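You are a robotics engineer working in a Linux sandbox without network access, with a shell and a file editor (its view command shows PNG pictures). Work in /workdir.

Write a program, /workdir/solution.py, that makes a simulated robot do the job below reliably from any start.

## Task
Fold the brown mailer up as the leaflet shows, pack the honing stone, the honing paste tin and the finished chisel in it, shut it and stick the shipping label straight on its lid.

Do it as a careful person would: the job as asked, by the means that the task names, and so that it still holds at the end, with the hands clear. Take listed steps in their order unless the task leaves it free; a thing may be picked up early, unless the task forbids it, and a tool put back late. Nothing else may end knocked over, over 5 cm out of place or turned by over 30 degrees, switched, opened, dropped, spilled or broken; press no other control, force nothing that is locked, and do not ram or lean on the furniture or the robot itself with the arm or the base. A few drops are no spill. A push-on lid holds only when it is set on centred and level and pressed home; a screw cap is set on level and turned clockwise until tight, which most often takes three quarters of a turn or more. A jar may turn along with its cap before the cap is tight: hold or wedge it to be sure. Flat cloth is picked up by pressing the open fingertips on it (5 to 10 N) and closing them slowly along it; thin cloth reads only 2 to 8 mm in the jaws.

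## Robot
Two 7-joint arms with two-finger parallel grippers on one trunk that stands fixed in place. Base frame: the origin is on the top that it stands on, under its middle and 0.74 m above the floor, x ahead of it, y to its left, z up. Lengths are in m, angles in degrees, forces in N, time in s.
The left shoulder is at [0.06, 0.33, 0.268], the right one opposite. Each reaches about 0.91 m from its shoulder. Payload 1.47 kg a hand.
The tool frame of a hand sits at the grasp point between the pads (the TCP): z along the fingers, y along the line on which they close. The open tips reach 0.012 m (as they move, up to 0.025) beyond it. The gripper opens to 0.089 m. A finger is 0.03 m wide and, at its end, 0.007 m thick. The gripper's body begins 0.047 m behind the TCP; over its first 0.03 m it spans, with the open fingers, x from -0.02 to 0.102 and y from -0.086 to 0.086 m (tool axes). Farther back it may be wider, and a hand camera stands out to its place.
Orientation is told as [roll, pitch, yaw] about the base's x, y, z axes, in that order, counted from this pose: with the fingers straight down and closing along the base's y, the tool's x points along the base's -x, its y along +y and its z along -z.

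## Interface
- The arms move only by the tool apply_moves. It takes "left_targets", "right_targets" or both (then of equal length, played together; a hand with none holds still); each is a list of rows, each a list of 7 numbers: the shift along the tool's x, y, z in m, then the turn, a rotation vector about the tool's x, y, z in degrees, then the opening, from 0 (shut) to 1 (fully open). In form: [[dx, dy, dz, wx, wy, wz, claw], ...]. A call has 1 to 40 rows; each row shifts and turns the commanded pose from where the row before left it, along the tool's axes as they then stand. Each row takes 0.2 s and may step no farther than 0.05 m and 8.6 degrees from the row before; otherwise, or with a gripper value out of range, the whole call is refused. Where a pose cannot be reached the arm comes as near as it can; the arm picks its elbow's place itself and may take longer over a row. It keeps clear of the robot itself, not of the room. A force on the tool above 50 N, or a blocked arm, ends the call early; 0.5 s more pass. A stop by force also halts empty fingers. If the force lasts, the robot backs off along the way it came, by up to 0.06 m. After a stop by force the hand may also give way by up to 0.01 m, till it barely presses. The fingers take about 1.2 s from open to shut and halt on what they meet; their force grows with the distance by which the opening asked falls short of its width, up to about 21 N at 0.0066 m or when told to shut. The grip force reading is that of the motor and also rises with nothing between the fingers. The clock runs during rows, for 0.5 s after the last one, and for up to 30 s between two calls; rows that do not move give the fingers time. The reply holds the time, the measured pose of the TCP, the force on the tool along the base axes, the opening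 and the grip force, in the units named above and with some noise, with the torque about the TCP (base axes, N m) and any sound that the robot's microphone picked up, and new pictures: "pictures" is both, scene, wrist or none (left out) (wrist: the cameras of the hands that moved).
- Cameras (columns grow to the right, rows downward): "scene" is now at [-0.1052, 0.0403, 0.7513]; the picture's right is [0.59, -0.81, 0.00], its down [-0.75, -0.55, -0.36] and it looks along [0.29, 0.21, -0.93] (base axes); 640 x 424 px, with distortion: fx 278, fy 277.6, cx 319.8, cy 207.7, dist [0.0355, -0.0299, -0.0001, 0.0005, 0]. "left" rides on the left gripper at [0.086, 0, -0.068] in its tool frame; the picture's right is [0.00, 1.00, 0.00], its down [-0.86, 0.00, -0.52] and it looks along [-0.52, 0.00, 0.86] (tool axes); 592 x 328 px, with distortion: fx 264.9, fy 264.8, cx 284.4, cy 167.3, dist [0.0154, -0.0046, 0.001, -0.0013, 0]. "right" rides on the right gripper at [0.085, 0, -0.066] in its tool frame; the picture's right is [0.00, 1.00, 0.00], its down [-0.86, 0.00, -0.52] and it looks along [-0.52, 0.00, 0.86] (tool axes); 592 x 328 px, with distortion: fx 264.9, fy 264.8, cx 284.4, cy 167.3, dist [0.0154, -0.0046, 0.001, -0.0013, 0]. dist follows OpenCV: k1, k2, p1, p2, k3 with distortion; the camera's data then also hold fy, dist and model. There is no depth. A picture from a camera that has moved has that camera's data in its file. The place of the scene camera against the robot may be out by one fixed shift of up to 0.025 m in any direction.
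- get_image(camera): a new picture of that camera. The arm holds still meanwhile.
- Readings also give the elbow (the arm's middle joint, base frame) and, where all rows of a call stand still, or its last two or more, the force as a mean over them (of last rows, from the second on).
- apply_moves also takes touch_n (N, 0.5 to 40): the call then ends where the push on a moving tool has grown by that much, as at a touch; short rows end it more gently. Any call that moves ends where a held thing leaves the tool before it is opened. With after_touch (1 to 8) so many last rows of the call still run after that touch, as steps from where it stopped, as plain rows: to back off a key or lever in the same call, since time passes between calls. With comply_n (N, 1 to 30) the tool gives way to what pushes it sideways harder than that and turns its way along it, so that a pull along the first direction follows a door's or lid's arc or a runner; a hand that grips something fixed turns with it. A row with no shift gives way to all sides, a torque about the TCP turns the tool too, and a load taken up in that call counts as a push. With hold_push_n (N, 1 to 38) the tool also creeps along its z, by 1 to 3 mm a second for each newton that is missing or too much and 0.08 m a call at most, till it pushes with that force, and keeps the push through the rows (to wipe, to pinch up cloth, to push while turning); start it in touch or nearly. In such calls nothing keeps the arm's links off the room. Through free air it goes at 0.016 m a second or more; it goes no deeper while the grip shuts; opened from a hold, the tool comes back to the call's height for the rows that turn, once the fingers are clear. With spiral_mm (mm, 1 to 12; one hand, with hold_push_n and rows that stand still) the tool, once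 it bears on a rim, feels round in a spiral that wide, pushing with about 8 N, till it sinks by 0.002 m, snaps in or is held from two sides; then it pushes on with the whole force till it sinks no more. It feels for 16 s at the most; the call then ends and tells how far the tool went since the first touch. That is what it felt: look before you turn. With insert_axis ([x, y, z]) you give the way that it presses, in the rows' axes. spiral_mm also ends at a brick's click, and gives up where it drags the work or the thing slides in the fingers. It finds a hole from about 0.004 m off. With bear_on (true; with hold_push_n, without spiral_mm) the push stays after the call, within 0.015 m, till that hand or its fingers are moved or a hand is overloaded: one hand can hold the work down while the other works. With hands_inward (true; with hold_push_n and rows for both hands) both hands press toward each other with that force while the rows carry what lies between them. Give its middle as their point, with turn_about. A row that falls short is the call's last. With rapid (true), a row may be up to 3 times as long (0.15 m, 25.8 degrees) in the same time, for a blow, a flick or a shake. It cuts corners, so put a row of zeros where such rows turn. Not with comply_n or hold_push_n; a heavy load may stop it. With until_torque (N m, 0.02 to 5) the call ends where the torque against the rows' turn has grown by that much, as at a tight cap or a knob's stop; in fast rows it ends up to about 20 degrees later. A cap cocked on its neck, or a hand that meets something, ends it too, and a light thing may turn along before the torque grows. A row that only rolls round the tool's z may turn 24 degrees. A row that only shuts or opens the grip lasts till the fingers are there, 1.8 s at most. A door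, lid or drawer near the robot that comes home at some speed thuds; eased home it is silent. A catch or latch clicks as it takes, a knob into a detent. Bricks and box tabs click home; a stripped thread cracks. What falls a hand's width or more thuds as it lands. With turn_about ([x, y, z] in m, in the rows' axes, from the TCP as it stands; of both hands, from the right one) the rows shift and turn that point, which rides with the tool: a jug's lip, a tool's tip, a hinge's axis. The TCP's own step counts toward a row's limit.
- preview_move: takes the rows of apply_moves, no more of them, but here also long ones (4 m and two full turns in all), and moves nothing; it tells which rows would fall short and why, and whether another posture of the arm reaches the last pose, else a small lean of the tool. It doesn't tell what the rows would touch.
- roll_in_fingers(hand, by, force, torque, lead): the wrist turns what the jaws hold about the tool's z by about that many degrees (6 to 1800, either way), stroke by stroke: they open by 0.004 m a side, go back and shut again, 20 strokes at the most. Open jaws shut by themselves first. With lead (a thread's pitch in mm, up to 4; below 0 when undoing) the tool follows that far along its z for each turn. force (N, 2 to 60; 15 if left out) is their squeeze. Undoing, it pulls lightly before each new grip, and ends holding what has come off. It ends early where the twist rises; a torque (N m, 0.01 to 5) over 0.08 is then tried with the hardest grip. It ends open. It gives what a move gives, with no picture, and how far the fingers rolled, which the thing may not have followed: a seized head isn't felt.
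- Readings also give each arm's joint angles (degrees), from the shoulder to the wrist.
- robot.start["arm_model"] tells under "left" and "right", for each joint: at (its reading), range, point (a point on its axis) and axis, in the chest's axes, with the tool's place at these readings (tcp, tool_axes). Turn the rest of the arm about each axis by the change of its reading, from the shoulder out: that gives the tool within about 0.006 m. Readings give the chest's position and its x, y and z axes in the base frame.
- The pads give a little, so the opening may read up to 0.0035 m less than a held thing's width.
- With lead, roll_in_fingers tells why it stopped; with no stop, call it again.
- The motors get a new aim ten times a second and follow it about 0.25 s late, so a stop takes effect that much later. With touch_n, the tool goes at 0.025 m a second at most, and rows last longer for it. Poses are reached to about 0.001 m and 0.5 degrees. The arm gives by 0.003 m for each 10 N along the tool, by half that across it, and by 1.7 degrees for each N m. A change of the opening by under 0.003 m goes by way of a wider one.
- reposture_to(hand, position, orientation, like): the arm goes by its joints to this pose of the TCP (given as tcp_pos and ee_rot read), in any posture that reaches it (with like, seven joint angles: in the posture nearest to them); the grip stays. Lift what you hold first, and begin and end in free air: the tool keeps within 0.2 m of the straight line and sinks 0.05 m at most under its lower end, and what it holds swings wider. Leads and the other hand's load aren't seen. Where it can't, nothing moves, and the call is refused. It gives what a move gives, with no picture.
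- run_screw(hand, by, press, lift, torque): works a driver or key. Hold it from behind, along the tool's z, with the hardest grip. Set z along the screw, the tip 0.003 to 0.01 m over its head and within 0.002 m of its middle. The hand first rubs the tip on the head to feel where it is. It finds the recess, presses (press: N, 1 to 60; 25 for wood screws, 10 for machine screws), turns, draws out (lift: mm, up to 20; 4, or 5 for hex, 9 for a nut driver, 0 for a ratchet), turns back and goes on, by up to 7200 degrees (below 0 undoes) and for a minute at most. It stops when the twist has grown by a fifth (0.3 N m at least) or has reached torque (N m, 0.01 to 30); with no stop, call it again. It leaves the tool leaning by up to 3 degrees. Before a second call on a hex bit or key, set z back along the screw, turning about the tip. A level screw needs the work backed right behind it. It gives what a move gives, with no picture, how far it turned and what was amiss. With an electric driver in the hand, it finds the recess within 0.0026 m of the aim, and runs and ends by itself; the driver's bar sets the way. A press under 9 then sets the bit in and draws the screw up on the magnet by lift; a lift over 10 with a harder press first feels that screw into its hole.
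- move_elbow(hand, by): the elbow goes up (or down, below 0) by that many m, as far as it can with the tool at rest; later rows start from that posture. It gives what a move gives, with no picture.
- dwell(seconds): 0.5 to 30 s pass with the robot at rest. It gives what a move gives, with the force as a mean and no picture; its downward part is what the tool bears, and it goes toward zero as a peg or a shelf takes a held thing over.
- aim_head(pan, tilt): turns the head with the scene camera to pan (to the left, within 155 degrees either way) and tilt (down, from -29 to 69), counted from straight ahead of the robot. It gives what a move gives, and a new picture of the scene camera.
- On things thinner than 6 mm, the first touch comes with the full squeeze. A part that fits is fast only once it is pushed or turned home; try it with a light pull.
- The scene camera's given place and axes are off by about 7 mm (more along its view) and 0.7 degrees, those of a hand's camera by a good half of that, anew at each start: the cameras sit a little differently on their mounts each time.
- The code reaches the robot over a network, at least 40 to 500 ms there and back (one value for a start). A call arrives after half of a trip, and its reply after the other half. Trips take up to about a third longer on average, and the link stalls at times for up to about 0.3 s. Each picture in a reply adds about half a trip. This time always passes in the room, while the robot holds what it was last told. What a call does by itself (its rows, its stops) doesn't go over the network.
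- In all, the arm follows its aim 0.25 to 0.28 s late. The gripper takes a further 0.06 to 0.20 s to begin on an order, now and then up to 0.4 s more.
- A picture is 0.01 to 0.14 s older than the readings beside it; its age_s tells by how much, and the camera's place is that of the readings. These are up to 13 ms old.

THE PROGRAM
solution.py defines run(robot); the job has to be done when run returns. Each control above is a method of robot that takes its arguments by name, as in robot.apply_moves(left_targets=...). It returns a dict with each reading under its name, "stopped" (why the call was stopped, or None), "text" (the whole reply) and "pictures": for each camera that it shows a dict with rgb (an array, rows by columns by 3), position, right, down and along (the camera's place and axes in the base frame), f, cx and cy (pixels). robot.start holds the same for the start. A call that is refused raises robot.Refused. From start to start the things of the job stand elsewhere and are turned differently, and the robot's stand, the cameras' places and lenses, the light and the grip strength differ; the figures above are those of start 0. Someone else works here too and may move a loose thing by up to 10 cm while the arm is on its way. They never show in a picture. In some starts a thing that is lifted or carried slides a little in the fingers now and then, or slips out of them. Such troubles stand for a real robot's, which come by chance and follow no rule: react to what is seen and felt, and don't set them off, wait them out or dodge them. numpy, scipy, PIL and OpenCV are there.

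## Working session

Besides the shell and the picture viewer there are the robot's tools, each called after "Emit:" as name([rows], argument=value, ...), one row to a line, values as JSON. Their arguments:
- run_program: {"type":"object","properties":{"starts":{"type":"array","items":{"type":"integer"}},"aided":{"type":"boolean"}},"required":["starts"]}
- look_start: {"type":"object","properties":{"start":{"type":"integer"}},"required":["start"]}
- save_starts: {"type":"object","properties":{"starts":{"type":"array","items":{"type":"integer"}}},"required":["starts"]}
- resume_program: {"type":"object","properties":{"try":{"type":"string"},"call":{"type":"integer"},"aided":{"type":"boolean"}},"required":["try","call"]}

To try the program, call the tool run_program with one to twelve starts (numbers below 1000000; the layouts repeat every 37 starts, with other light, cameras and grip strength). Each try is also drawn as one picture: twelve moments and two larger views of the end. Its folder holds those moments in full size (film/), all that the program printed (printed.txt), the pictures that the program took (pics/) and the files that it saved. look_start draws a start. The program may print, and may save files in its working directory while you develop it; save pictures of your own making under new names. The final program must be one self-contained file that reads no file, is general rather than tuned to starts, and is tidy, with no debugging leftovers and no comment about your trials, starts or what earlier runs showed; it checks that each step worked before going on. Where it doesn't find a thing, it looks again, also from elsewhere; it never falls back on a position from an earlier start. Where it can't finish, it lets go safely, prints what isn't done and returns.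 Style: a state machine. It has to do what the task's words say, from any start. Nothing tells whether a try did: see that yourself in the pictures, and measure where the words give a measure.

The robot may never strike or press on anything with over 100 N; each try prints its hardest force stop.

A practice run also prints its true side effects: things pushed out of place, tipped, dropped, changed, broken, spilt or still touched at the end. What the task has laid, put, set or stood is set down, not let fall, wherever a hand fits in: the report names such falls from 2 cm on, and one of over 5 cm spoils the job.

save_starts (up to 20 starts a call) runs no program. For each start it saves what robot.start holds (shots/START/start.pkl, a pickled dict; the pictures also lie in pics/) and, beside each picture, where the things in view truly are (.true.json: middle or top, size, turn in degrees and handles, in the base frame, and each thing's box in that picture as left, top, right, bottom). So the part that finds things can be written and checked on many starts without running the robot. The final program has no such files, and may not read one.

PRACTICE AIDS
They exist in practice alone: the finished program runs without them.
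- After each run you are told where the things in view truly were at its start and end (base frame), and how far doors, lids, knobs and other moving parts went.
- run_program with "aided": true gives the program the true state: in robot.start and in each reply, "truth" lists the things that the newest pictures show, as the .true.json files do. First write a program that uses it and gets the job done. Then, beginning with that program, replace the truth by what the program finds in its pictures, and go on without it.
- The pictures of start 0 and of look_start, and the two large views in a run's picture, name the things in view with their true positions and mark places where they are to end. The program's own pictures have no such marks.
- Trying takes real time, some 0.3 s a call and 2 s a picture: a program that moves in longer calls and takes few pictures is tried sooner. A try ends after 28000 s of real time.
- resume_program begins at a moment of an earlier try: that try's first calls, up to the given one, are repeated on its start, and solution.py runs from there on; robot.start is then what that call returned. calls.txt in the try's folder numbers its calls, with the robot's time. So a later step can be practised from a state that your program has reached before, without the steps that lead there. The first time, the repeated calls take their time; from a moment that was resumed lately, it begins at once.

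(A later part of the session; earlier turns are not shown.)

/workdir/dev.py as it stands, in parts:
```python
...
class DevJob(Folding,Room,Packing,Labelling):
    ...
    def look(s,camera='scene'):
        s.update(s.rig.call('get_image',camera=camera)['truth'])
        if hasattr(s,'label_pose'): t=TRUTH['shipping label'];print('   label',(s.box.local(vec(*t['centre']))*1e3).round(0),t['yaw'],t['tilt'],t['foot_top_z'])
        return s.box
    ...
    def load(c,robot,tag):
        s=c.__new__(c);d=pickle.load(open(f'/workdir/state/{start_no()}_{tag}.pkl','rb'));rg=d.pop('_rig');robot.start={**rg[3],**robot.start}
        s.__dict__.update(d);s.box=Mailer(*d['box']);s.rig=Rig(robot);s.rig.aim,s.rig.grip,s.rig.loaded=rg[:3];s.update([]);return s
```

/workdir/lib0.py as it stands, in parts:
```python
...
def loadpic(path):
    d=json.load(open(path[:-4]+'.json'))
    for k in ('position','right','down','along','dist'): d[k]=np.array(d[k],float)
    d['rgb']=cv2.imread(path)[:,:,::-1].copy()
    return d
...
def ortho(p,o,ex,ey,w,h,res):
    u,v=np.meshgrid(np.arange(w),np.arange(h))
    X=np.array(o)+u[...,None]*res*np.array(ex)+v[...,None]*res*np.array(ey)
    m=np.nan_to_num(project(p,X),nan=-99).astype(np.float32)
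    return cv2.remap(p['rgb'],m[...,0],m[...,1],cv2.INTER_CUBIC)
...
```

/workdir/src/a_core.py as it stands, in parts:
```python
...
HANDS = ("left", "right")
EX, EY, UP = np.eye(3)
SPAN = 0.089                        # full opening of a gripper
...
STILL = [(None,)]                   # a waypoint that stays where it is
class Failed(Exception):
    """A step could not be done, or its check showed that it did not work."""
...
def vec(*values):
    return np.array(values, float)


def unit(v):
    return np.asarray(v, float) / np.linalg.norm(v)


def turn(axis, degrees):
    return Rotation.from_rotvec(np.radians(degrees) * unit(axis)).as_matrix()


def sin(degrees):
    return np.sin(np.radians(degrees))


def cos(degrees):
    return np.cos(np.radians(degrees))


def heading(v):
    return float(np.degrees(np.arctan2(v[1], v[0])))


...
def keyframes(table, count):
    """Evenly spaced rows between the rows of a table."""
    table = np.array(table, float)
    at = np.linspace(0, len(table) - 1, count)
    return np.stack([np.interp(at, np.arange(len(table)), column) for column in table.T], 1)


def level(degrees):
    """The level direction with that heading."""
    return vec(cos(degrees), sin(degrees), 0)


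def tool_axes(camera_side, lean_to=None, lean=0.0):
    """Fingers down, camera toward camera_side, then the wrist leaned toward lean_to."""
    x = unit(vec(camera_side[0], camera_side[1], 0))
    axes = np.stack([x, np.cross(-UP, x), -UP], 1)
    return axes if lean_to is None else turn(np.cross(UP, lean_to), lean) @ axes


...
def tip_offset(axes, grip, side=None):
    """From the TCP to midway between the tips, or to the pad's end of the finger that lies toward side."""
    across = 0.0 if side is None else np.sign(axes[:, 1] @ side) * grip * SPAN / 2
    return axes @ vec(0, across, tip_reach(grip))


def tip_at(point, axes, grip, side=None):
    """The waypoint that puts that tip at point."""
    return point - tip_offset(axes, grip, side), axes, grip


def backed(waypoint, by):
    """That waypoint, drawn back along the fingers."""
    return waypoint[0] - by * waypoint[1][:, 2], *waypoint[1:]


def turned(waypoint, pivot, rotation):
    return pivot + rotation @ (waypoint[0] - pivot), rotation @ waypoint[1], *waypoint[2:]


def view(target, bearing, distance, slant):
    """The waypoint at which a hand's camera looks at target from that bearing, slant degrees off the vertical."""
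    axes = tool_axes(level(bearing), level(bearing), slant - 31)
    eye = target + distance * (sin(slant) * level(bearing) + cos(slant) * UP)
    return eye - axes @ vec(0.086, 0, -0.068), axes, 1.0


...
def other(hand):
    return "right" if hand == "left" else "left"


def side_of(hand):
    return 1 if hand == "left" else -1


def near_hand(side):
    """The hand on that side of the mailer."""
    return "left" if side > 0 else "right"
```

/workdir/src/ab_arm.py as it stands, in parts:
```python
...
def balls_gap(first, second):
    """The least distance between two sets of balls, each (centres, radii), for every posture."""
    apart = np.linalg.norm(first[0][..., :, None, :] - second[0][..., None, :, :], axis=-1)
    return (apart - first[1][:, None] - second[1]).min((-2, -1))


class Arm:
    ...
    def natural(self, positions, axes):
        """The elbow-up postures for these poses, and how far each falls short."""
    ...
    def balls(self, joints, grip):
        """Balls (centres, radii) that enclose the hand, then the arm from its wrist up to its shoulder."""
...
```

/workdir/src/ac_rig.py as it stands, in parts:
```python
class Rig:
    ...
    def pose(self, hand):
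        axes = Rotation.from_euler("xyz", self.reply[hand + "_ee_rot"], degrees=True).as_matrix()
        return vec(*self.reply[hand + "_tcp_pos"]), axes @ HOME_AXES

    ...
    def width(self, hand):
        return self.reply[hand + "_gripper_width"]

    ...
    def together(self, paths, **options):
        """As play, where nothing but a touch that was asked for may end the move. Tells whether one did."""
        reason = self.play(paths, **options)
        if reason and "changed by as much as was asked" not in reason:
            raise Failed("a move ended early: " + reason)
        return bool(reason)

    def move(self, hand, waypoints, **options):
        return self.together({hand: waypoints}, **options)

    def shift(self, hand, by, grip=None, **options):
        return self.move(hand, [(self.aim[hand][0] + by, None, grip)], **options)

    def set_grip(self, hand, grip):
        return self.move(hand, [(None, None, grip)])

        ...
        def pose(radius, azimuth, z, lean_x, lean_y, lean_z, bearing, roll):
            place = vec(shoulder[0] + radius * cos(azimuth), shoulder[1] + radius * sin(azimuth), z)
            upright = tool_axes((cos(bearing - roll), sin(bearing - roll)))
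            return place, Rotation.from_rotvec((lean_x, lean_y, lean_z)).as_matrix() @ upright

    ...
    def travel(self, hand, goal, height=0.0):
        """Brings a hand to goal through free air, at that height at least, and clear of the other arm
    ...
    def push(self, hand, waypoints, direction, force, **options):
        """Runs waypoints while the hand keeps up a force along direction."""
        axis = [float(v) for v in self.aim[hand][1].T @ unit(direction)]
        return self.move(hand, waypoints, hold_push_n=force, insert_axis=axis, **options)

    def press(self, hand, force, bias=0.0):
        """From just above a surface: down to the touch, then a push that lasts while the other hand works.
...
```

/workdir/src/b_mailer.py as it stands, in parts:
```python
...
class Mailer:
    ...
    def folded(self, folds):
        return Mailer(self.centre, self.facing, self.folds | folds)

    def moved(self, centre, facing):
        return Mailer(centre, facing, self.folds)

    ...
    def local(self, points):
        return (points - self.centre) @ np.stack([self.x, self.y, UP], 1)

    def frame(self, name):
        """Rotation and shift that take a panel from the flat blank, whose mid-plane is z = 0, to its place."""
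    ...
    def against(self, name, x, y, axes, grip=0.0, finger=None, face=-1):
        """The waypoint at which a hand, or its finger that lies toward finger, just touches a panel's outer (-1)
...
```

```bash
cd /workdir; cat > src/d_handling.py <<'E'


# ---------------------------------------------------------------- holding and letting go

class Handling:
    """Keeps track of what each hand is at, so that it can always get away."""

    def engage(self, hand, kind, opening=None, back=0.06):
        self.busy[hand] = (kind, opening, back)

    def holds(self, hand, kind):
        return hand in self.busy and self.busy[hand][0] == kind

    def let_go(self, *hands):
        for hand in hands:
            if hand in self.busy:
                _, opening, back = self.busy.pop(hand)
                if opening is not None:
                    self.rig.set_grip(hand, opening)
                self.rig.load[hand] = np.zeros((0, 3))
                self.rig.move(hand, [backed(self.rig.aim[hand], back)])

    def stand_by(self, *hands):
        """Takes hands out of the way, to where their cameras watch the mailer."""
        for hand in hands:
            self.let_go(hand)
            centre = self.box.centre
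            post = view(vec(max(centre[0], 0.3), centre[1], 0.06), 52 * side_of(hand), 0.37, 47)
            if np.linalg.norm(post[0] - self.rig.aim[hand][0]) > 0.04:
                self.rig.travel(hand, post)

    def reach(self, hand, kind, waypoint, opening=None, back=0.06):
        """Brings a hand to where it starts on something."""
        self.let_go(hand)
        self.rig.travel(hand, waypoint)
        self.engage(hand, kind, opening, back)

    def grasp(self, hand, kind, waypoint, opening=0.3):
        """Takes hold of the card, coming along the fingers."""
        self.reach(hand, kind, backed(waypoint, 0.06), opening, 0.07)
        if self.rig.move(hand, [backed(waypoint, 0.04)], step=0.02) or self.rig.move(hand, [waypoint], touch_n=9):
            raise Failed("a finger landed on the " + kind)
        self.rig.set_grip(hand, 0)
        if self.rig.width(hand) < 0.0015:
            raise Failed("the " + kind + " was not caught")

    def hold_down(self, hand, kind, waypoint, force, bias=0.0):
        if not self.holds(hand, kind):
            self.reach(hand, kind, (waypoint[0] + 0.018 * UP, *waypoint[1:]), back=0.05)
            self.rig.press(hand, force, bias)

    def carry(self, hand, goal):
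        """Slides the mailer over the table to goal, by the grip that this hand has on it."""
        box, start = self.box, self.rig.aim[hand]
        way = [turned(start, box.centre, turn(UP, (goal.facing - box.facing) * part)) for part in np.linspace(0, 1, 6)]
        way = [(place + (goal.centre - box.centre) * part, axes) for (place, axes), part in zip(way, np.linspace(0, 1, 6))]
        self.rig.move(hand, [(place + 0.0025 * UP, axes) for place, axes in way] + way[-1:], step=0.02, swing=4)
        self.box = box.moved(goal.centre, goal.facing)
        self.look()

    def bring(self, stage, side=None):
        """Sees that the mailer stands where that stage of the work has room; with side, that hand ends holding
        its front wall."""
        goal, box = self.places[stage][0], self.box
        astray = np.linalg.norm(goal.centre - box.centre) > 0.022 or abs(goal.facing - box.facing) > 6
        if side is None and not astray:
            return
        grips = [hand for hand in HANDS if self.holds(hand, "front wall") or (side is None and self.holds(hand, "side wall"))]
        hand = near_hand(side) if side else grips[0] if grips else near_hand(-box.centre[1] - goal.centre[1])
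        self.stand_by(other(hand))
        if hand not in grips:
            self.let_go(hand)
            self.look()
            self.grasp(hand, "front wall", holding(self.box, side_of(hand), self.box.folds["front"], 0.4), 0.4)
            self.look()
        if astray:
            self.carry(hand, goal)
E
cat > src/c_paths.py <<'E'


# ---------------------------------------------------------------- where the hands go on the mailer

def both_sides(folds):
    """Folds by panel; a name that both sides have stands for both."""
    return {name: angle for name in PANELS for kind, angle in folds.items() if kind in (name, name[0])}


STARTED = {"front": 47, "back": 31, "lid": 3}               # how the card comes to rest after each stage
WALLS_UP = both_sides({"front": 89, "back": 66, "lid": 4, "front ear": -30})
EARS_IN = WALLS_UP | both_sides({"back": 55, "front ear": 88, "back ear": 89})
TRAY = EARS_IN | both_sides({"back": 84, "lid": -14, "outer": 90, "top": 84, "inner": 95})
OPEN = TRAY | both_sides({"lid": -17, "wing": 87, "tuck": 52})
SHUT = OPEN | {"back": 87, "lid": 94, "tuck": 90}
SIDE_X = 0.014                      # where along a side wall the fingers work


def on_base(box, side, lean):
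    """The hand that holds the base down while the one on that side raises the front wall."""
    return tip_at(box.at(-0.018, (0.008 - 0.001 * lean) * side), tool_axes(side * box.y, -side * box.y, lean), 0)


def scoop_path(box, side):
    """The outer finger slips under the front wall's edge and lifts it."""
    crease, axes = box.on("base", FRONT, 0.06 * side), tool_axes(-side * box.y, box.x, 25)
    tips = [crease + (WALL + ahead) * box.x + 0.002 * UP for ahead in (0.008, -0.003)]
    tips += [crease + arc(box.x, angle, WALL, CARD / 2) + depth * axes[:, 2] for angle, depth in
             ((14, 0.007), (22, 0.008), (30, 0.01), (40, 0.014), (50, 0.021), (58, 0.028), (63, 0.033))]
    return [tip_at(tip, axes, 0.33, box.x) for tip in tips]


def on_front_wall(box, side, angle, grip=0.0):
    """A hand that has the front wall, at that angle, between its fingers."""
    return tip_at(box.on("base", FRONT, 0.06 * side) + arc(box.x, angle, 0.03),
                  tool_axes(-side * box.y, box.x, 90 - angle), grip)


def base_lifted(box, side, tilt):
    """That hand, as it tips the base up about the back crease."""
    place, axes, grip = turned(on_front_wall(box, side, 65 - tilt * 2 / 3), box.on("base", BACK, 0), turn(-box.y, tilt))
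    return place + 0.003 * sin(tilt) * UP, axes, grip


def on_flat_lid(box, side):
    return tip_at(box.at(-0.15, 0.07 * side, 0.005), tool_axes(side * box.y, side * box.y, 12), 0)


def on_flat_side(box, side):
    return tip_at(box.at(0.01, 0.185 * side), tool_axes(box.x, side * box.y, 39), 0)


def front_path(box, side):
    """A finger lays the front wall over the base; the last waypoint is that of a firm crease."""
    rows = np.vstack([keyframes([(min(box.folds["front"] - 10, 70), 0.036), (85, 0.046), (120, 0.05), (140, 0.054)], 16), (160, 0.055)])
    return [box.folded({"front": angle}).against("front", FRONT + reach, 0.088 * side, tool_axes(box.x)) for angle, reach in rows]


def back_path(box, side):
    """A finger lifts the lid by that wing, and slides down it to lay the back wall over the base."""
    axes, rest, way = tool_axes(side * box.y), box.folds["back"], []
    for back, lid, reach, y in keyframes([(rest - 8, box.folds["lid"] - 3, 0.115, 0.131), ((rest + 85) / 2, 13, 0.146, 0.131),
                                          (85, 17, 0.15, 0.131), (107, 20, 0.14, 0.126), (120, 12, 0.1, 0.104),
                                          (131, 4, 0.066, 0.088), (142, 0, 0.054, 0.085)], 25):
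        name = ("wing", side) if y > WING + 0.007 else "lid" if reach > WALL else "back"
        way.append(box.folded({"back": back, "lid": lid}).against(name, BACK - reach, y * side, axes))
    return way


def holding(box, side, angle, grip=0.0):
    """The hand on that side when it holds the front wall, at that angle, out of the other hand's way."""
    return tip_at(box.on("base", FRONT, 0.03 * side) + arc(box.x, angle, 0.024),
                  turn(box.y, 90 - angle) @ tool_axes(side * box.y, side * box.y, 22), grip)


def ear_path(box, end, side):
    """A finger turns an ear right round; at the back the hand leans out of the way of the lid and its wing."""
    name, way = ("front ear" if end > 0 else "back ear", side), []
    table = [(0, 90, 14), (168, 90, 14)] if end > 0 else [(0, 90, 47), (45, 90, 44), (88, 85, 30), (132, 75, 18), (176, 60, 16)]
    for angle, bearing, lean in keyframes(table, 21):
        axes = tool_axes(box.x, cos(bearing) * box.x + sin(bearing) * side * box.y, lean)
        way.append(box.folded({name: angle}).against(name, end * 0.087, side * (EAR + 0.04), axes))
    behind = 0.014 + 0.057 * sin(max(0, -box.folds[name]))
    return [(way[0][0] + end * behind * box.x, *way[0][1:])] + way


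def on_back_ear(box, side, back, grip=0.0):
    """A hand that has that ear between its fingers, with the back wall at that angle."""
    bent = box.folded({"back": back, ("back ear", side): 90})
    rotation = bent.frame(("back ear", side))[0]
    axes = framed(side * rotation[:, 1], rotation[:, 0]) @ turn(EY, -22)
    return tip_at(bent.on(("back ear", side), BACK - 0.02, side * (EAR + 0.033)), axes, grip)


def under_side(box, side):
    return tip_at(box.at(SIDE_X, side * (SIDE_REACH - 0.019), 0.02), tool_axes(box.x, side * box.y, 45), 0)


def side_path(box, side):
    """The inner finger lifts the side, lays it over the ears and rolls its end down, while the outer one backs the wall."""
    way, inward = [], -side * box.y
    for outer, top, inner, reach, lean, grip in keyframes([
            (14, 6, 6, 0.04, 45, 0), (50, 8, 8, 0.04, 42, 0), (88, 10, 10, 0.04, 32, 0.3),
            (91, 45, 15, 0.041, 30, 0.72), (91, 70, 20, 0.041, 26, 0.72)], 21):
        bent = box.folded({("outer", side): outer, ("top", side): top, ("inner", side): inner})
        way.append(bent.against(("inner", side), SIDE_X, side * (INNER + reach), tool_axes(box.x, -inward, lean), grip, inward))
    for down, reach, lean in keyframes([(8, 0.043, 24), (28, 0.048, 17), (48, 0.053, 8), (66, 0.057, 0)], 16):
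        bent = box.folded({("outer", side): 90, ("top", side): 90, ("inner", side): down})
        tip = bent.on(("inner", side), SIDE_X, side * (INNER + reach), -CARD / 2)
        grip = (SIDE + CARD / 2 - side * box.local(tip)[1]) / cos(lean) / SPAN
        way.append(tip_at(tip, tool_axes(box.x, -inward, lean), grip, inward))
    return way


def on_side_wall(box, side, grip=0.1):
    """A hand that has a rolled side between its fingers."""
    return tip_at(box.at(SIDE_X, side * EAR, 0.011), tool_axes(box.x), grip)


def on_side_top(box, side):
    return tip_at(box.at(SIDE_X, side * EAR, 0.066), tool_axes(box.x, side * box.y, 10), 0)


def lid_back_path(box, side):
    return [box.folded({"lid": angle}).against("tuck", -0.278, 0.03 * side, tool_axes(box.x), face=1)
            for angle in np.linspace(box.folds["lid"] + 8, -42, 9)]


def on_wing(box, side, lid, angle, grip=0.0):
    bent = box.folded({"lid": lid, ("wing", side): angle})
    rotation = bent.frame(("wing", side))[0]
    return tip_at(bent.on(("wing", side), -0.198, side * 0.132), framed(side * rotation[:, 1], rotation[:, 0]) @ turn(EY, -12), grip)


def pinch_path(box, side):
    """From the side, one finger lays the wing against the lid while the other comes to back the lid."""
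    way, lid = [], box.frame("lid")[0]
    normal, axes = lid[:, 2], framed(side * box.y, lid[:, 0]) @ turn(EY, -55)
    for angle, spare in keyframes([(box.folds["wing", side] - 14, 0.014), (90, 0.012), (125, 0.004), (160, 0)], 13):
        place = box.folded({("wing", side): angle}).against(("wing", side), -0.198, side * (WING + 0.039), axes, 0.4, normal)[0]
        pad = place + tip_offset(axes, 0.4, normal)
        way.append(tip_at(pad, axes, ((pad - box.on("lid", LID, 0, -CARD / 2)) @ normal + spare) / SPAN, normal))
    return way


def on_tuck(box, side, lid, angle, grip=0.0):
    bent = box.folded({"lid": lid, "tuck": angle})
    return tip_at(bent.on("tuck", TUCK - 0.027, side * 0.03), framed(side * box.y, bent.frame("tuck")[0][:, 0]), grip)


def tuck_path(box, side, table, count):
    """A fingertip leads the tuck. Rows of the table: the lid's slope, the tuck's fold, the hand's lean."""
    return [box.folded({"lid": 180 - box.folds["back"] - slope, "tuck": tuck}).against(
                "tuck", TUCK - 0.035, 0.01 * side, tool_axes(side * box.y, box.x, lean), 0.47, box.x)
            for slope, tuck, lean in keyframes(table, count)]


def lowering_path(box, side):
    start = 180 - box.folds["back"] - box.folds["lid"]
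    return tuck_path(box, side, [(start + 8, box.folds["tuck"] - 4, 0), (min(86, start), 62, 5), (58, 76, 14)], 11)


def on_lid(box, side, slope, lean, grip):
    """The same hand, as its other finger bears on the lid."""
    return box.folded({"back": 90, "lid": 90 - slope}).against(
        "lid", TUCK + 0.03, 0.01 * side, tool_axes(side * box.y, box.x, lean), grip, -box.x)


def backstop(box, side, behind):
    """Open fingers behind the back wall, which keep the tray from sliding."""
    return tip_at(box.at(BACK - 0.015 - behind, 0.022 * side, 0.042), tool_axes(-box.x, -box.x + side * box.y, 17), 0.7)
E
cat > src/e_fold.py <<'E'


# ---------------------------------------------------------------- folding

class Folding:
    """The steps of the leaflet up to the open tray."""

    def pry(self, hand, crease, outward):
        """Bends up the front wall as it lies flat: the flank of the shut fingers presses on its cut edge and takes it along."""
        rig = self.rig
        self.reach(hand, "edge", tip_at(crease + (WALL + 0.021) * outward + 0.011 * UP, tool_axes(outward), 0), back=0.03)
        rig.shift(hand, -0.0135 * UP, touch_n=2, step=0.004)
        floor = rig.pose(hand)[0][2]
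        for _ in range(6):
            before = rig.pose(hand)[0]
            hover = rig.aim[hand][0] + (floor + 0.0004 - before[2]) * UP
            felt = rig.move(hand, [(hover,), (hover - 0.009 * outward,)], touch_n=2.5, step=0.002)
            if felt and (before - rig.pose(hand)[0]) @ outward < 0.0012:
                break
        else:
            raise Failed("the edge of the card was not felt")
        for force in (8, 13):
            rig.push(hand, STILL * 3, -outward - 0.2 * UP, force)
        seated = rig.aim[hand][0] - arc(outward, 0, WALL)
        rig.push(hand, [(seated + arc(outward, a, WALL),) for a in np.linspace(4, 40, 10)], -arc(outward, 13, 1), 13)
        rig.shift(hand, arc(outward, 0, WALL + 0.012) - arc(outward, 40, WALL) * vec(1, 1, 0), step=0.015)

    def raise_front_wall(self):
        rig, side = self.rig, self.front_side
        hand, holder = near_hand(side), near_hand(-side)
        self.stand_by(hand)
        self.hold_down(holder, "base", on_base(self.box, side, self.base_lean), 26, 6 * self.box.x)
        box = self.look()
        if box.folds["front"] < 10:
            self.pry(hand, box.on("base", FRONT, 0.028 * side), box.x)
            box = self.look({"front": 16})
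            if box.folds["front"] < 8:
                raise Failed("the front wall did not come up")
        way = scoop_path(box, side)
        self.reach(hand, "front wall", way[0], 0.3)
        rig.move(hand, way[1:2] + STILL, step=0.005)
        rig.move(hand, way[2:], step=0.01)
        rig.move(hand, [on_front_wall(box, side, 65, 0.2)], step=0.004)
        rig.set_grip(hand, 0)
        if rig.width(hand) < 0.0015:
            raise Failed("the front wall was not caught")
        self.let_go(holder)
        rig.shift(holder, -0.05 * side * box.y + 0.06 * UP)
        rig.move(hand, [on_front_wall(box, side, angle) for angle in (72, 80, 88, 95, 102, 94, 86, 78, 70, 65)])
        self.look({"front": 65})

    def start_back_wall(self):
        """Breaks the back crease: the base is tipped up by its front wall while the lid is held flat."""
        rig, side = self.rig, self.front_side
        hand, holder = near_hand(side), near_hand(-side)
        self.stand_by(holder)
        if not self.holds(hand, "front wall"):
            self.grasp(hand, "front wall", on_front_wall(self.box, side, self.box.folds["front"], 0.4))
            rig.move(hand, [on_front_wall(self.box, side, 65)])
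            self.look({"front": 65})
        self.bring("walls", side)
        box = self.box
        self.reach(holder, "lid", backed(on_flat_lid(box, -side), 0.015), back=0.2)
        rig.move(holder, [on_flat_lid(box, -side)], step=0.005)
        rig.move(hand, [base_lifted(box, side, tilt) for tilt in (*np.linspace(0, 90, 16), *np.linspace(90, 42, 7))])
        self.let_go(holder)
        rig.move(hand, [base_lifted(box, side, tilt) for tilt in np.linspace(42, 0, 7)])
        self.let_go(hand)
        self.look(STARTED)

    def hold_blank(self):
        """Holds the blank down by one side. Gives that side and the free hand."""
        self.bring("walls")
        side = self.places["walls"][1]
        if not self.holds(near_hand(side), "side"):
            self.stand_by(near_hand(-side))
            self.hold_down(near_hand(side), "side", on_flat_side(self.look(), side), 18)
        self.look()
        return side, near_hand(-side)

    def crease_front_wall(self):
        """Lays the wall right over and presses its crease, so that it stays upright."""
        side, hand = self.hold_blank()
        rig, way = self.rig, front_path(self.box, side)
        self.reach(hand, "wall", way[0])
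        rig.move(hand, way[:-1], step=0.015)
        for force in (20, 27, 31, 35, 38):
            short = way[-1][0] - rig.pose(hand)[0]
            if short[2] > -0.002:
                break
            rig.push(hand, STILL * 4, short * vec(1, 1, 0) + 2 * short[2] * UP, force)
        rig.move(hand, way[-2:4:-1])
        self.stand_by(hand)
        self.look(both_sides({"front": 90, "front ear": -34}))

    def raise_back_wall(self):
        side, hand = self.hold_blank()
        rig, box = self.rig, self.box
        way = back_path(box, side)
        self.reach(hand, "wall", way[0], back=0.03)
        rig.move(hand, way[:21], step=0.02)
        rig.move(hand, way[21:], step=0.01)
        rig.move(hand, way[20:3:-1], step=0.03)
        self.let_go(other(hand))
        rig.shift(hand, -0.02 * box.x)
        self.box = box.folded({"back": 70})
        self.stand_by(other(hand), hand)
        self.look({"back": 70, "lid": 5})

    def fold_ears(self, side):
        rig, hand = self.rig, near_hand(side)
        self.bring(("ears", side), -side)
        for end, name in ((-1, ("back ear", side)), (1, ("front ear", side))):
            if self.box.folds[name] < EAR_SET:
                way = ear_path(self.box, end, side)
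                self.reach(hand, "ear", backed(way[0], 0.05), back=0.065)
                rig.move(hand, way + STILL, step=0.02)
                rig.move(hand, way[:-10:-1])
                self.let_go(hand)
                self.look({name: 88, "back": 55})

    def take_back_ear(self, side):
        """Draws the back wall upright by that ear."""
        rig, hand, box = self.rig, near_hand(side), self.box
        self.grasp(hand, "back ear", on_back_ear(box, side, box.folds["back"], 0.33), 0.33)
        rig.move(hand, [on_back_ear(box, side, back) for back in np.linspace(box.folds["back"], 84, 7)])
        self.look({"back": 84})

    def bend_lid_back(self, side):
        """Makes room above the tray."""
        hand, way = near_hand(side), lid_back_path(self.box, side)
        self.reach(hand, "lid", way[0], back=0.04)
        self.rig.move(hand, way + way[-2::-1], step=0.03)
        self.let_go(hand)
        self.look({"lid": -14})

    def fold_side(self, side):
        """The other hand holds the back wall upright for the first side, and the first side for the second."""
        rig, hand, holder = self.rig, near_hand(side), near_hand(-side)
        self.bring("sides")
        if not self.holds(holder, "side wall"):
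            self.stand_by(hand, holder)
            self.look()
            if self.is_rolled(-side):
                self.grasp(holder, "side wall", on_side_wall(self.box, -side, 0.35))
            else:
                self.take_back_ear(-side)
        if self.is_rolled(-side) and self.box.folds["lid"] > -7:
            self.bend_lid_back(side)
        box = self.box
        way = side_path(box, side)
        if box.folds["outer", side] < 15:
            below = under_side(box, side)
            self.reach(hand, "side", (below[0] + 0.03 * side * box.y + 0.004 * UP, *below[1:]))
            lift = [turned(rig.aim[holder], box.on("base", 0, -side * SIDE), turn(side * box.x, tilt)) for tilt in np.linspace(0, 10, 6)]
            rig.move(holder, lift)
            rig.move(hand, [below], step=0.015)
            rig.together({holder: lift[::-1], hand: [(below[0] + (way[0][0] - below[0]) * part,) for part in np.linspace(0, 1, 6) ** 2]})
        else:
            first = int(np.clip((box.folds["outer", side] - 30) / 7.3, 0, 6))
            way[:first] = way[first:first + 1] * first
            self.reach(hand, "side", way[0])
        rig.move(hand, way[:11], step=0.02)
        self.engage(hand, "side", 0.72, 0.08)
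        box = self.look({("outer", side): 89, ("top", side): 10, ("inner", side): 10})
        way = side_path(box, side)
        if rig.move(hand, way[11:], step=0.015, touch_n=18):
            raise Failed("a side would not roll in")
        shut = on_side_wall(box, side)
        rig.move(hand, [(way[-1][0] + (shut[0] - way[-1][0]) * part, None, way[-1][2] * (1 - part))
                        for part in (0.2, 0.4, 0.6, 0.8, 1)] + STILL * 3)
        self.engage(hand, "side wall", 0.3, 0.075)
        for force in (8, 14, 20):
            if rig.width(hand) > ROLLED_WIDTH:
                rig.push(hand, STILL * 6, side * box.y, force)
        if rig.width(hand) > ROLLED_WIDTH:
            raise Failed("the tabs of a side did not reach their slots")
        self.box = box.folded({("outer", side): 90, ("top", side): 74, ("inner", side): 106})
        if not self.is_rolled(-side):
            self.let_go(holder)
        self.look()

    def is_rolled(self, side):
        return self.box.folds["outer", side] > 80 and self.box.folds["top", side] + self.box.folds["inner", side] > 160

    def hold_tray(self, side):
        """Presses on the top of that side, which also takes its tabs home."""
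        hand = near_hand(side)
        self.bring("lid")
        if not self.holds(hand, "side top"):
            if not self.holds(other(hand), "side wall") and not self.holds(other(hand), "side top"):
                self.stand_by(other(hand))
            self.let_go(hand)
            self.hold_down(hand, "side top", on_side_top(self.look(), side), 22)
            if self.rig.tip(hand)[2] > SEATED_HEIGHT:
                raise Failed("a side would not go home")
            self.box = self.box.folded({("top", side): 84, ("inner", side): 95})
            self.stand_by(other(hand))
        return self.look()

    def fold_wing(self, side):
        rig, hand, box = self.rig, near_hand(side), self.hold_tray(-side)
        name, upright = ("wing", side), 90 - box.folds["back"]
        if box.folds[name] < 45:
            self.grasp(hand, "wing", on_wing(box, side, (box.folds["lid"] + upright) / 2, box.folds[name], 0.55))
            rig.move(hand, [on_wing(box, side, upright, angle)
                            for angle in (*np.linspace(box.folds[name], 125, 17), *np.linspace(125, 68, 8))])
            self.let_go(hand)
            box = self.look({name: 64, "lid": -4})
        way = pinch_path(box, side)
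        self.reach(hand, "wing", (way[0][0] + 0.03 * side * box.y, *way[0][1:]), 0.6, 0.03)
        rig.move(hand, way + STILL * 4, step=0.01)
        rig.move(hand, way[:1:-1] + [(way[0][0] + 0.02 * side * box.y,)])
        self.box = box.folded({name: 87})
        self.stand_by(hand)
        self.look({name: 87, "lid": -6})

    def fold_tuck(self):
        side = self.places["lid"][1]
        rig, hand, box = self.rig, near_hand(side), self.hold_tray(-side)
        lid, tuck = box.folds["lid"], box.folds["tuck"]
        self.grasp(hand, "tuck", on_tuck(box, side, lid, tuck + (90 - box.folds["back"] - lid) / 2, 0.6))
        rig.move(hand, [on_tuck(box, side, *at) for at in (*keyframes([(lid, tuck + 10), (-48, 55), (-52, 104)], 15),
                                                          *keyframes([(-52, 104), (-20, 55)], 6))])
        self.box = box.folded({"lid": -17, "tuck": 52})
        self.stand_by(hand, other(hand))
        self.look({"lid": -17, "tuck": 52})
E
python3 - <<'E'
s=open('/workdir/src/a_core.py').read()
s=s.replace('''def tool_axes(''','''def framed(x, z):
    return np.stack([x, np.cross(z, x), z], 1)


def tool_axes(''',1)
s=s.replace('''    x = unit(vec(camera_side[0], camera_side[1], 0))
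    axes = np.stack([x, np.cross(-UP, x), -UP], 1)
''','''    axes = framed(level(heading(camera_side)), -UP)
''')
open('/workdir/src/a_core.py','w').write(s)
s=open('/workdir/src/e_fold.py').read()
s=s.replace('''class Folding:''','''EAR_SET = 74                        # an ear that rests at this fold lets its side come up
ROLLED_WIDTH = 0.0112               # of a side between the fingers, with its tabs in their slots
SEATED_HEIGHT = 0.0695              # of the fingertips on a side that is home


class Folding:''')
open('/workdir/src/e_fold.py','w').write(s)
E
```

```text
(no output)
```

```bash
cd /workdir; python3 - <<'E'
s=open('/workdir/src/f_room.py').read()
s=s.replace('''        lid = card[card[:, 0] < -0.13] + 0.004 * UP
        costs += 12 * np.maximum(0, 0.01 - trunk_gap(placed(lid, poses)).min(1))
''','''        costs += 12 * np.maximum(0, 0.01 - trunk_gap(placed(card, poses)).min(1))
''')
open('/workdir/src/f_room.py','w').write(s)
E
timeout 550 python3 tools/fake.py -p 2>&1 | grep -v "^view" | cut -c1-220
```

```text
0 14s 1 0 1 walls(0.38,0.12,0,s-1,0.11) 1(0.38,0.12,-10,s1,0.04) -1(0.38,0.16,0,s-1,0.04) sides(0.38,0.16,0,s1,0.00) lid(0.33,0.20,-20,s-1,0.44) finish(0.33,0.12,0,s1,0.31)
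1 14s 1 0 1 walls(0.36,0.12,10,s-1,0.14) 1(0.39,0.16,-10,s1,0.06) -1(0.39,0.16,-10,s-1,0.01) sides(0.39,0.16,-10,s1,0.04) lid(0.39,0.20,0,s-1,0.41) finish(0.36,0.12,0,s1,0.31)
3 15s 1 8 1 walls(0.39,0.16,0,s-1,0.12) 1(0.39,0.20,-20,s1,0.07) -1(0.36,0.20,-10,s-1,0.05) sides(0.36,0.20,-10,s1,0.06) lid(0.36,0.12,-30,s-1,0.39) finish(0.36,0.12,-30,s1,0.17)
2 17s 1 8 1 walls(0.39,0.16,0,s-1,0.09) 1(0.39,0.16,0,s1,0.04) -1(0.39,0.16,0,s-1,0.00) sides(0.39,0.16,0,s1,0.03) lid(0.39,0.16,0,s1,0.30) finish(0.39,0.16,0,s1,0.06)
4 18s 1 8 1 walls(0.39,0.16,0,s-1,0.14) 1(0.39,0.20,-10,s1,0.05) -1(0.39,0.20,-10,s-1,0.01) sides(0.39,0.20,0,s1,0.03) lid(0.39,0.20,0,s-1,0.13) finish(0.36,0.12,0,s1,0.31)
5 16s -1 8 1 walls(0.37,-0.12,0,s1,0.14) 1(0.37,-0.16,0,s1,0.04) -1(0.37,-0.16,10,s-1,0.05) sides(0.37,-0.16,0,s-1,0.03) lid(0.32,-0.20,20,s1,0.44) finish(0.34,-0.08,0,s-1,0.36)
7 21s 1 8 1 walls(0.39,0.16,0,s-1,0.12) 1(0.39,0.16,-10,s1,0.07) -1(0.39,0.16,-10,s-1,0.04) sides(0.39,0.16,-10,s1,0.04) lid(0.36,0.12,-30,s-1,0.38) finish(0.36,0.12,-30,s1,0.17)
6 24s -1 8 1 walls(0.34,-0.12,0,s1,0.15) 1(0.34,-0.20,0,s1,0.06) -1(0.34,-0.20,20,s-1,0.09) sides(0.34,-0.12,0,s-1,0.10) lid(0.32,-0.16,20,s1,0.99) finish(0.29,0.00,20,s-1,0.35)
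8 21s 1 0 1 walls(0.32,0.08,0,s-1,0.84) 1(0.32,0.08,-20,s1,0.15) -1(0.32,0.20,0,s-1,0.08) sides(0.32,0.20,0,s1,0.14) lid(0.30,0.20,-20,s-1,1.56) finish(0.30,0.12,0,s1,0.30)
10 Traceback (most recent call last):
  File "/workdir/tools/fake.py", line 71, in one
    try: j.run();print('    ok',n,f'{f.t:.0f}s robot, {time.process_time()-t:.0f}s cpu, elbows',getattr(f,'elbows',0),[x[1][-5:] for x in j.steps if x[0]=='shift_aside'],flush=True)
         ~~~~~^^
  File "/workdir/src/k_job.py", line 65, in run
    step[0](*step[1:])
    ~~~~~~~^^^^^^^^^^^
  File "/workdir/tools/fake.py", line 57, in survey
    T=truth(s.n);rig=s.rig;s.table=table_of(s.n);b=T['brown mailer'];s.box=Mailer(b['centre'],b['yaw']-90);s.items={k:item_of(T[k]) for k in ITEMS}
                                                                                                                              ~^^^
KeyError: 'honing paste tin'

11 ile "/workdir/src/ac_rig.py", line 194, in lift_elbow
    self.call("move_elbow", hand=hand, by=float(sunk))
    ~~~~~~~~~^^^^^^^^^^^^^^^^^^^^^^^^^^^^^^^^^^^^^^^^^
  File "/workdir/src/ac_rig.py", line 19, in call
    self.reply = {**self.reply, **getattr(self.robot, name)(**arguments)}
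                                  ~~~~~~~~~~~~~~~~~~~~~~~~~^^^^^^^^^^^^^
  File "/workdir/tools/fake.py", line 43, in move_elbow
    a=s.arm[hand];q=a.natural(s.cmd[hand][0][None],s.cmd[hand][1][None])[0][0];q[6]=np.clip(s.q[hand][6]+wrap(q[6]-s.q[hand][6],2*np.pi),-3.05,3.05);s.q[hand]=a.follow(q,[s.cmd[hand]])[-1];s.t+=2;s.elbows=getattr(s,'elbo
                                                                                                                                                               ~~~~~~~~~~~~~~~~~~~~~~~~~^^^^
TypeError: 'NoneType' object is not subscriptable

9 23s 1 0 1 walls(0.39,0.12,10,s-1,0.13) 1(0.39,0.12,-20,s1,0.08) -1(0.39,0.16,0,s-1,0.05) sides(0.39,0.16,-10,s1,0.05) lid(0.36,0.12,-30,s-1,0.38) finish(0.36,0.12,-30,s1,0.17)
12 22s 1 0 1 walls(0.36,0.12,10,s-1,0.12) 1(0.36,0.12,-10,s1,0.08) -1(0.36,0.20,0,s-1,0.06) sides(0.39,0.20,0,s1,0.05) lid(0.39,0.20,0,s-1,0.13) finish(0.36,0.12,0,s1,0.31)
13 19s -1 0 1 walls(0.39,-0.20,-10,s1,0.20) 1(0.39,-0.20,-10,s1,0.04) -1(0.39,-0.16,10,s-1,0.06) sides(0.39,-0.16,10,s-1,0.01) lid(0.39,-0.16,30,s1,0.39) finish(0.39,-0.12,10,s-1,0.31)
14 23s -1 8 1 walls(0.35,-0.12,0,s1,0.13) 1(0.35,-0.16,0,s1,0.05) -1(0.35,-0.12,10,s-1,0.09) sides(0.35,-0.12,0,s-1,0.04) lid(0.30,-0.16,20,s1,0.96) finish(0.33,-0.12,0,s-1,0.58)
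15 23s 1 8 1 walls(0.34,0.12,0,s-1,0.18) 1(0.34,0.20,-20,s1,0.12) -1(0.34,0.20,0,s-1,0.04) sides(0.34,0.20,0,s1,0.09) lid(0.32,0.16,-20,s-1,0.99) finish(0.32,0.12,0,s1,0.29)
16 24s -1 8 1 walls(0.36,-0.12,-10,s1,0.11) 1(0.36,-0.12,-10,s1,0.01) -1(0.36,-0.12,10,s-1,0.05) sides(0.36,-0.12,10,s-1,0.03) lid(0.34,-0.12,30,s1,0.40) finish(0.36,-0.08,10,s-1,0.29)
17 24s 1 0 1 walls(0.32,0.08,0,s-1,0.82) 1(0.32,0.08,-20,s1,0.14) -1(0.32,0.16,10,s-1,0.09) sides(0.32,0.08,0,s1,0.14) lid(0.30,0.20,-20,s-1,1.61) finish(0.30,0.12,0,s1,0.30)
18 23s -1 0 1 walls(0.37,-0.08,0,s1,0.21) 1(0.37,-0.12,-10,s1,0.08) -1(0.37,-0.12,10,s-1,0.08) sides(0.37,-0.12,0,s-1,0.06) lid(0.32,-0.16,20,s1,0.48) finish(0.32,-0.04,30,s-1,0.34)
19 22s -1 8 1 walls(0.32,-0.16,0,s1,1.02) 1(0.32,-0.24,0,s1,0.06) -1(0.32,-0.20,20,s-1,0.16) sides(0.32,-0.12,0,s-1,0.16) lid(0.27,-0.24,10,s1,1.60) finish(0.30,-0.04,0,s-1,0.42)
20 23s -1 0 1 walls(0.38,-0.08,0,s1,0.17) 1(0.38,-0.08,-10,s1,0.04) -1(0.38,-0.08,10,s-1,0.05) sides(0.38,-0.08,0,s-1,0.03) lid(0.33,-0.20,20,s1,0.48) finish(0.33,-0.04,20,s-1,0.35)
21 23s -1 8 1 walls(0.36,-0.16,0,s1,0.20) 1(0.36,-0.16,-10,s1,0.04) -1(0.36,-0.12,10,s-1,0.08) sides(0.36,-0.12,0,s-1,0.03) lid(0.31,-0.16,20,s1,0.68) finish(0.33,-0.12,0,s-1,0.41)
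22 23s 1 8 1 walls(0.35,0.12,0,s-1,0.13) 1(0.35,0.12,-10,s1,0.08) -1(0.35,0.16,0,s-1,0.05) sides(0.35,0.16,0,s1,0.04) lid(0.30,0.16,-20,s-1,0.96) finish(0.30,0.12,0,s1,0.28)
24 Traceback (most recent call last):
  File "/workdir/tools/fake.py", line 71, in one
    try: j.run();print('    ok',n,f'{f.t:.0f}s robot, {time.process_time()-t:.0f}s cpu, elbows',getattr(f,'elbows',0),[x[1][-5:] for x in j.steps if x[0]=='shift_aside'],flush=True)
         ~~~~~^^
  File "/workdir/src/k_job.py", line 65, in run
    step[0](*step[1:])
    ~~~~~~~^^^^^^^^^^^
  File "/workdir/tools/fake.py", line 57, in survey
    T=truth(s.n);rig=s.rig;s.table=table_of(s.n);b=T['brown mailer'];s.box=Mailer(b['centre'],b['yaw']-90);s.items={k:item_of(T[k]) for k in ITEMS}
                                                                                                                              ~^^^
KeyError: 'finished chisel'

23 25s -1 8 1 walls(0.39,-0.16,0,s1,0.09) 1(0.39,-0.16,0,s1,0.00) -1(0.39,-0.16,0,s-1,0.04) sides(0.39,-0.16,0,s-1,0.00) lid(0.39,-0.16,0,s1,0.30) finish(0.39,-0.16,0,s-1,0.16)
26 ile "/workdir/src/ac_rig.py", line 194, in lift_elbow
    self.call("move_elbow", hand=hand, by=float(sunk))
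    ~~~~~~~~~^^^^^^^^^^^^^^^^^^^^^^^^^^^^^^^^^^^^^^^^^
  File "/workdir/src/ac_rig.py", line 19, in call
    self.reply = {**self.reply, **getattr(self.robot, name)(**arguments)}
                                  ~~~~~~~~~~~~~~~~~~~~~~~~~^^^^^^^^^^^^^
  File "/workdir/tools/fake.py", line 43, in move_elbow
    a=s.arm[hand];q=a.natural(s.cmd[hand][0][None],s.cmd[hand][1][None])[0][0];q[6]=np.clip(s.q[hand][6]+wrap(q[6]-s.q[hand][6],2*np.pi),-3.05,3.05);s.q[hand]=a.follow(q,[s.cmd[hand]])[-1];s.t+=2;s.elbows=getattr(s,'elbo
                                                                                                                                                               ~~~~~~~~~~~~~~~~~~~~~~~~~^^^^
TypeError: 'NoneType' object is not subscriptable

25 27s -1 8 1 walls(0.34,-0.12,0,s1,0.15) 1(0.34,-0.16,-10,s1,0.08) -1(0.34,-0.08,20,s-1,0.13) sides(0.34,-0.08,0,s-1,0.08) lid(0.32,-0.20,20,s1,1.00) finish(0.29,0.00,20,s-1,0.37)
28 ile "/workdir/src/ac_rig.py", line 194, in lift_elbow
    self.call("move_elbow", hand=hand, by=float(sunk))
    ~~~~~~~~~^^^^^^^^^^^^^^^^^^^^^^^^^^^^^^^^^^^^^^^^^
  File "/workdir/src/ac_rig.py", line 19, in call
    self.reply = {**self.reply, **getattr(self.robot, name)(**arguments)}
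                                  ~~~~~~~~~~~~~~~~~~~~~~~~~^^^^^^^^^^^^^
  File "/workdir/tools/fake.py", line 43, in move_elbow
    a=s.arm[hand];q=a.natural(s.cmd[hand][0][None],s.cmd[hand][1][None])[0][0];q[6]=np.clip(s.q[hand][6]+wrap(q[6]-s.q[hand][6],2*np.pi),-3.05,3.05);s.q[hand]=a.follow(q,[s.cmd[hand]])[-1];s.t+=2;s.elbows=getattr(s,'elbo
                                                                                                                                                               ~~~~~~~~~~~~~~~~~~~~~~~~~^^^^
TypeError: 'NoneType' object is not subscriptable

27 23s -1 0 1 walls(0.36,-0.08,-10,s1,0.17) 1(0.39,-0.08,-10,s1,0.07) -1(0.39,-0.08,10,s-1,0.08) sides(0.39,-0.08,10,s-1,0.01) lid(0.34,-0.12,30,s1,0.44) finish(0.36,-0.08,10,s-1,0.29)
29 21s -1 0 1 walls(0.36,-0.12,-10,s1,0.10) 1(0.39,-0.16,-10,s1,0.05) -1(0.39,-0.12,10,s-1,0.06) sides(0.39,-0.12,0,s-1,0.03) lid(0.34,-0.12,30,s1,0.41) finish(0.34,-0.04,20,s-1,0.31)
31 18s 1 0 1 walls(0.36,0.12,10,s-1,0.09) 1(0.36,0.12,-10,s1,0.05) -1(0.36,0.16,0,s-1,0.04) sides(0.36,0.16,0,s1,0.00) lid(0.39,0.20,0,s-1,0.41) finish(0.36,0.12,0,s1,0.31)
30 21s 1 0 1 walls(0.36,0.08,10,s-1,0.17) 1(0.39,0.04,-20,s1,0.11) -1(0.39,0.16,0,s-1,0.08) sides(0.39,0.16,0,s1,0.03) lid(0.39,0.16,0,s1,0.30) finish(0.39,0.16,0,s1,0.06)
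33 20s -1 0 1 walls(0.39,-0.08,-10,s1,0.17) 1(0.39,-0.08,-10,s1,0.04) -1(0.39,-0.08,10,s-1,0.08) sides(0.39,-0.08,10,s-1,0.04) lid(0.36,-0.12,30,s1,0.41) finish(0.36,-0.12,30,s-1,0.20)
32 19s -1 8 1 walls(0.32,-0.16,0,s1,1.03) 1(0.32,-0.20,0,s1,0.04) -1(0.32,-0.12,20,s-1,0.15) sides(0.32,-0.04,0,s-1,0.12) lid(0.27,-0.24,10,s1,1.64) finish(0.30,-0.04,0,s-1,0.42)
34 17s 1 0 1 walls(0.39,0.16,0,s-1,0.13) 1(0.39,0.16,-10,s1,0.04) -1(0.39,0.16,-10,s-1,0.01) sides(0.39,0.16,-10,s1,0.01) lid(0.39,0.20,0,s-1,0.41) finish(0.36,0.12,0,s1,0.31)
35 17s 1 0 1 walls(0.38,0.04,0,s-1,0.20) 1(0.38,0.00,-20,s1,0.07) -1(0.38,0.00,20,s-1,0.08) sides(0.38,-0.04,0,s-1,0.05) lid(0.33,-0.20,20,s1,0.49) finish(0.33,-0.04,20,s-1,0.35)
36 20s 1 8 1 walls(0.39,0.16,0,s-1,0.11) 1(0.39,0.16,0,s1,0.04) -1(0.39,0.16,0,s-1,0.00) sides(0.39,0.16,0,s1,0.00) lid(0.39,0.16,0,s1,0.50) finish(0.36,0.12,0,s1,0.29)
```

```bash
cd /workdir; cat > v/dbg.py <<'E'
import sys;sys.path.insert(0,'/workdir/tools')
from fake import *
f=Fake(8);j=Dry(f);j.feeder=(vec(.1,.55,.075),0)
about=spatial.cKDTree(np.vstack([TRUNK,LEAFLET]))
stage,side=eval(sys.argv[1]),int(sys.argv[2])
box,feet,moments=stage_poses(stage,side,1,1)
for pose in eval(sys.argv[3]):
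    print(pose);R=turn(UP,pose[2]);c=vec(*pose[:2],0)
    for m in moments:
        o='';B=[]
        for h,(p,A,g) in m.items():
            a=j.rig.arms[h];q,off=a.natural((c+R@p)[None],(R@A)[None]);b=a.balls(q,g);B.append(b);C,r=b
            gaps=about.query(C[0,:-6])[0]-r[:-6]
            o+=f" {h[0]} q{np.degrees(q[0]).round().astype(int)} back{(C[0,16:,0]-r[16:]).min():.2f} wr{np.linalg.norm(C[0,16]-SHOULDER[h]):.2f} gap{gaps.min():.3f}@{gaps.argmin()} |"
        print(o,balls_gap(*B).round(3) if len(B)>1 else '')
E
python3 v/dbg.py "'lid'" 1 "[(.31,0,0)]"; python3 v/dbg.py "'walls'" -1 "[(.32,.1,0)]"; cat > v/back.py <<'E'
import sys;sys.path.insert(0,'/workdir')
from lib0 import *
ims=[]
for n in (0,3,23,8,2,36,13,16):
    p=loadpic(f'shots/{n}/pics/000_scene.png');im=ortho(p,(0.52,0.8,0),(0,-1,0),(-1,0,0),400,250,0.004)[:,:,::-1].copy()
    for x in(0.4,0,-.1,-.2,-.3,-.4): cv2.line(im,(0,int((0.52-x)/.004)),(400,int((0.52-x)/.004)),(0,0,255) if x==0 else (255,255,0),1)
    cv2.putText(im,str(n),(10,14),0,0.5,(0,255,0),1);ims.append(im)
cv2.imwrite('v/a.png',np.vstack([np.hstack(ims[:4]),np.hstack(ims[4:])]))
E
python3 v/back.py
```

```text
(0.31, 0, 0)
 r q[ 37 -13   0 158  16  30  24] back-0.05 wr0.25 gap0.106@19 | l q[ 45 -55   0 173   6  49 132] back-0.18 wr0.17 gap0.042@16 | [0.192]
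 r q[ 37 -13   0 158  16  30  24] back-0.05 wr0.25 gap0.106@19 | l q[ 48 -12   0 140   3  64  12] back-0.05 wr0.34 gap0.171@19 | [0.061]
 r q[ 37 -13   0 158  16  30  24] back-0.05 wr0.25 gap0.106@19 | l q[ -26 -116    0  181   63  112   79] back-0.28 wr0.13 gap-0.033@21 | [0.219]
 l q[ 37 -13   0 158  16  30  24] back-0.05 wr0.25 gap0.106@19 | r q[ 45 -55   0 173   6  49 132] back-0.18 wr0.17 gap0.042@16 | [0.192]
 l q[ 37 -13   0 158  16  30  24] back-0.05 wr0.25 gap0.106@19 | r q[ 48 -12   0 140   3  64  12] back-0.05 wr0.34 gap0.171@19 | [0.061]
 l q[ 37 -13   0 158  16  30  24] back-0.05 wr0.25 gap0.106@19 | r q[ -26 -116    0  181   63  112   79] back-0.28 wr0.13 gap-0.033@21 | [0.219]
 r q[ 37 -13   0 158  16  30  24] back-0.05 wr0.25 gap0.106@19 | l q[ 71 -30   0 146 -13  61 167] back-0.08 wr0.31 gap0.071@15 | [0.108]
 r q[ 37 -13   0 158  16  30  24] back-0.05 wr0.25 gap0.106@19 | l q[ 46   1   0 132  31  83 122] back-0.04 wr0.38 gap0.113@5 | [0.061]
(0.32, 0.1, 0)
 l q[ 22  18   0 124  10  61 -75] back-0.02 wr0.41 gap0.162@23 | r q[ 75   3   0 158  23   8 143] back-0.06 wr0.25 gap0.058@16 | [0.187]
 l q[ 44 -46   0 163  -4  60 -44] back-0.16 wr0.23 gap0.094@16 | r q[ 75   3   0 158  23   8 143] back-0.06 wr0.25 gap0.058@16 | [0.042]
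 r q[ 28   6   0 156  94  34 -60] back-0.03 wr0.26 gap0.097@18 | l q[ 39  22   0 121   0  37  39] back-0.03 wr0.43 gap0.143@24 | [0.08]
 r q[ 28   6   0 156  94  34 -60] back-0.03 wr0.26 gap0.097@18 | l q[ 50   9   0 140   0  31  50] back-0.04 wr0.34 gap0.133@24 | [0.04]
 r q[ 28   6   0 156  94  34 -60] back-0.03 wr0.26 gap0.097@18 | l q[ 85  -3   0 150   0  33  -5] back-0.06 wr0.29 gap0.001@3 | [0.113]
 r q[ 28   6   0 156  94  34 -60] back-0.03 wr0.26 gap0.097@18 | l q[ 61  -7   0 134   0  53 -29] back-0.06 wr0.37 gap0.121@19 | [0.006]
 r q[ 28   6   0 156  94  34 -60] back-0.03 wr0.26 gap0.097@18 | l q[ 53   0   0 138   0  42 -37] back-0.05 wr0.35 gap0.154@19 | [0.026]
 r q[ 28   6   0 156  94  34 -60] back-0.03 wr0.26 gap0.097@18 | l q[ 53   3   0 144   0  32 -37] back-0.04 wr0.32 gap0.147@24 | [0.014]
```

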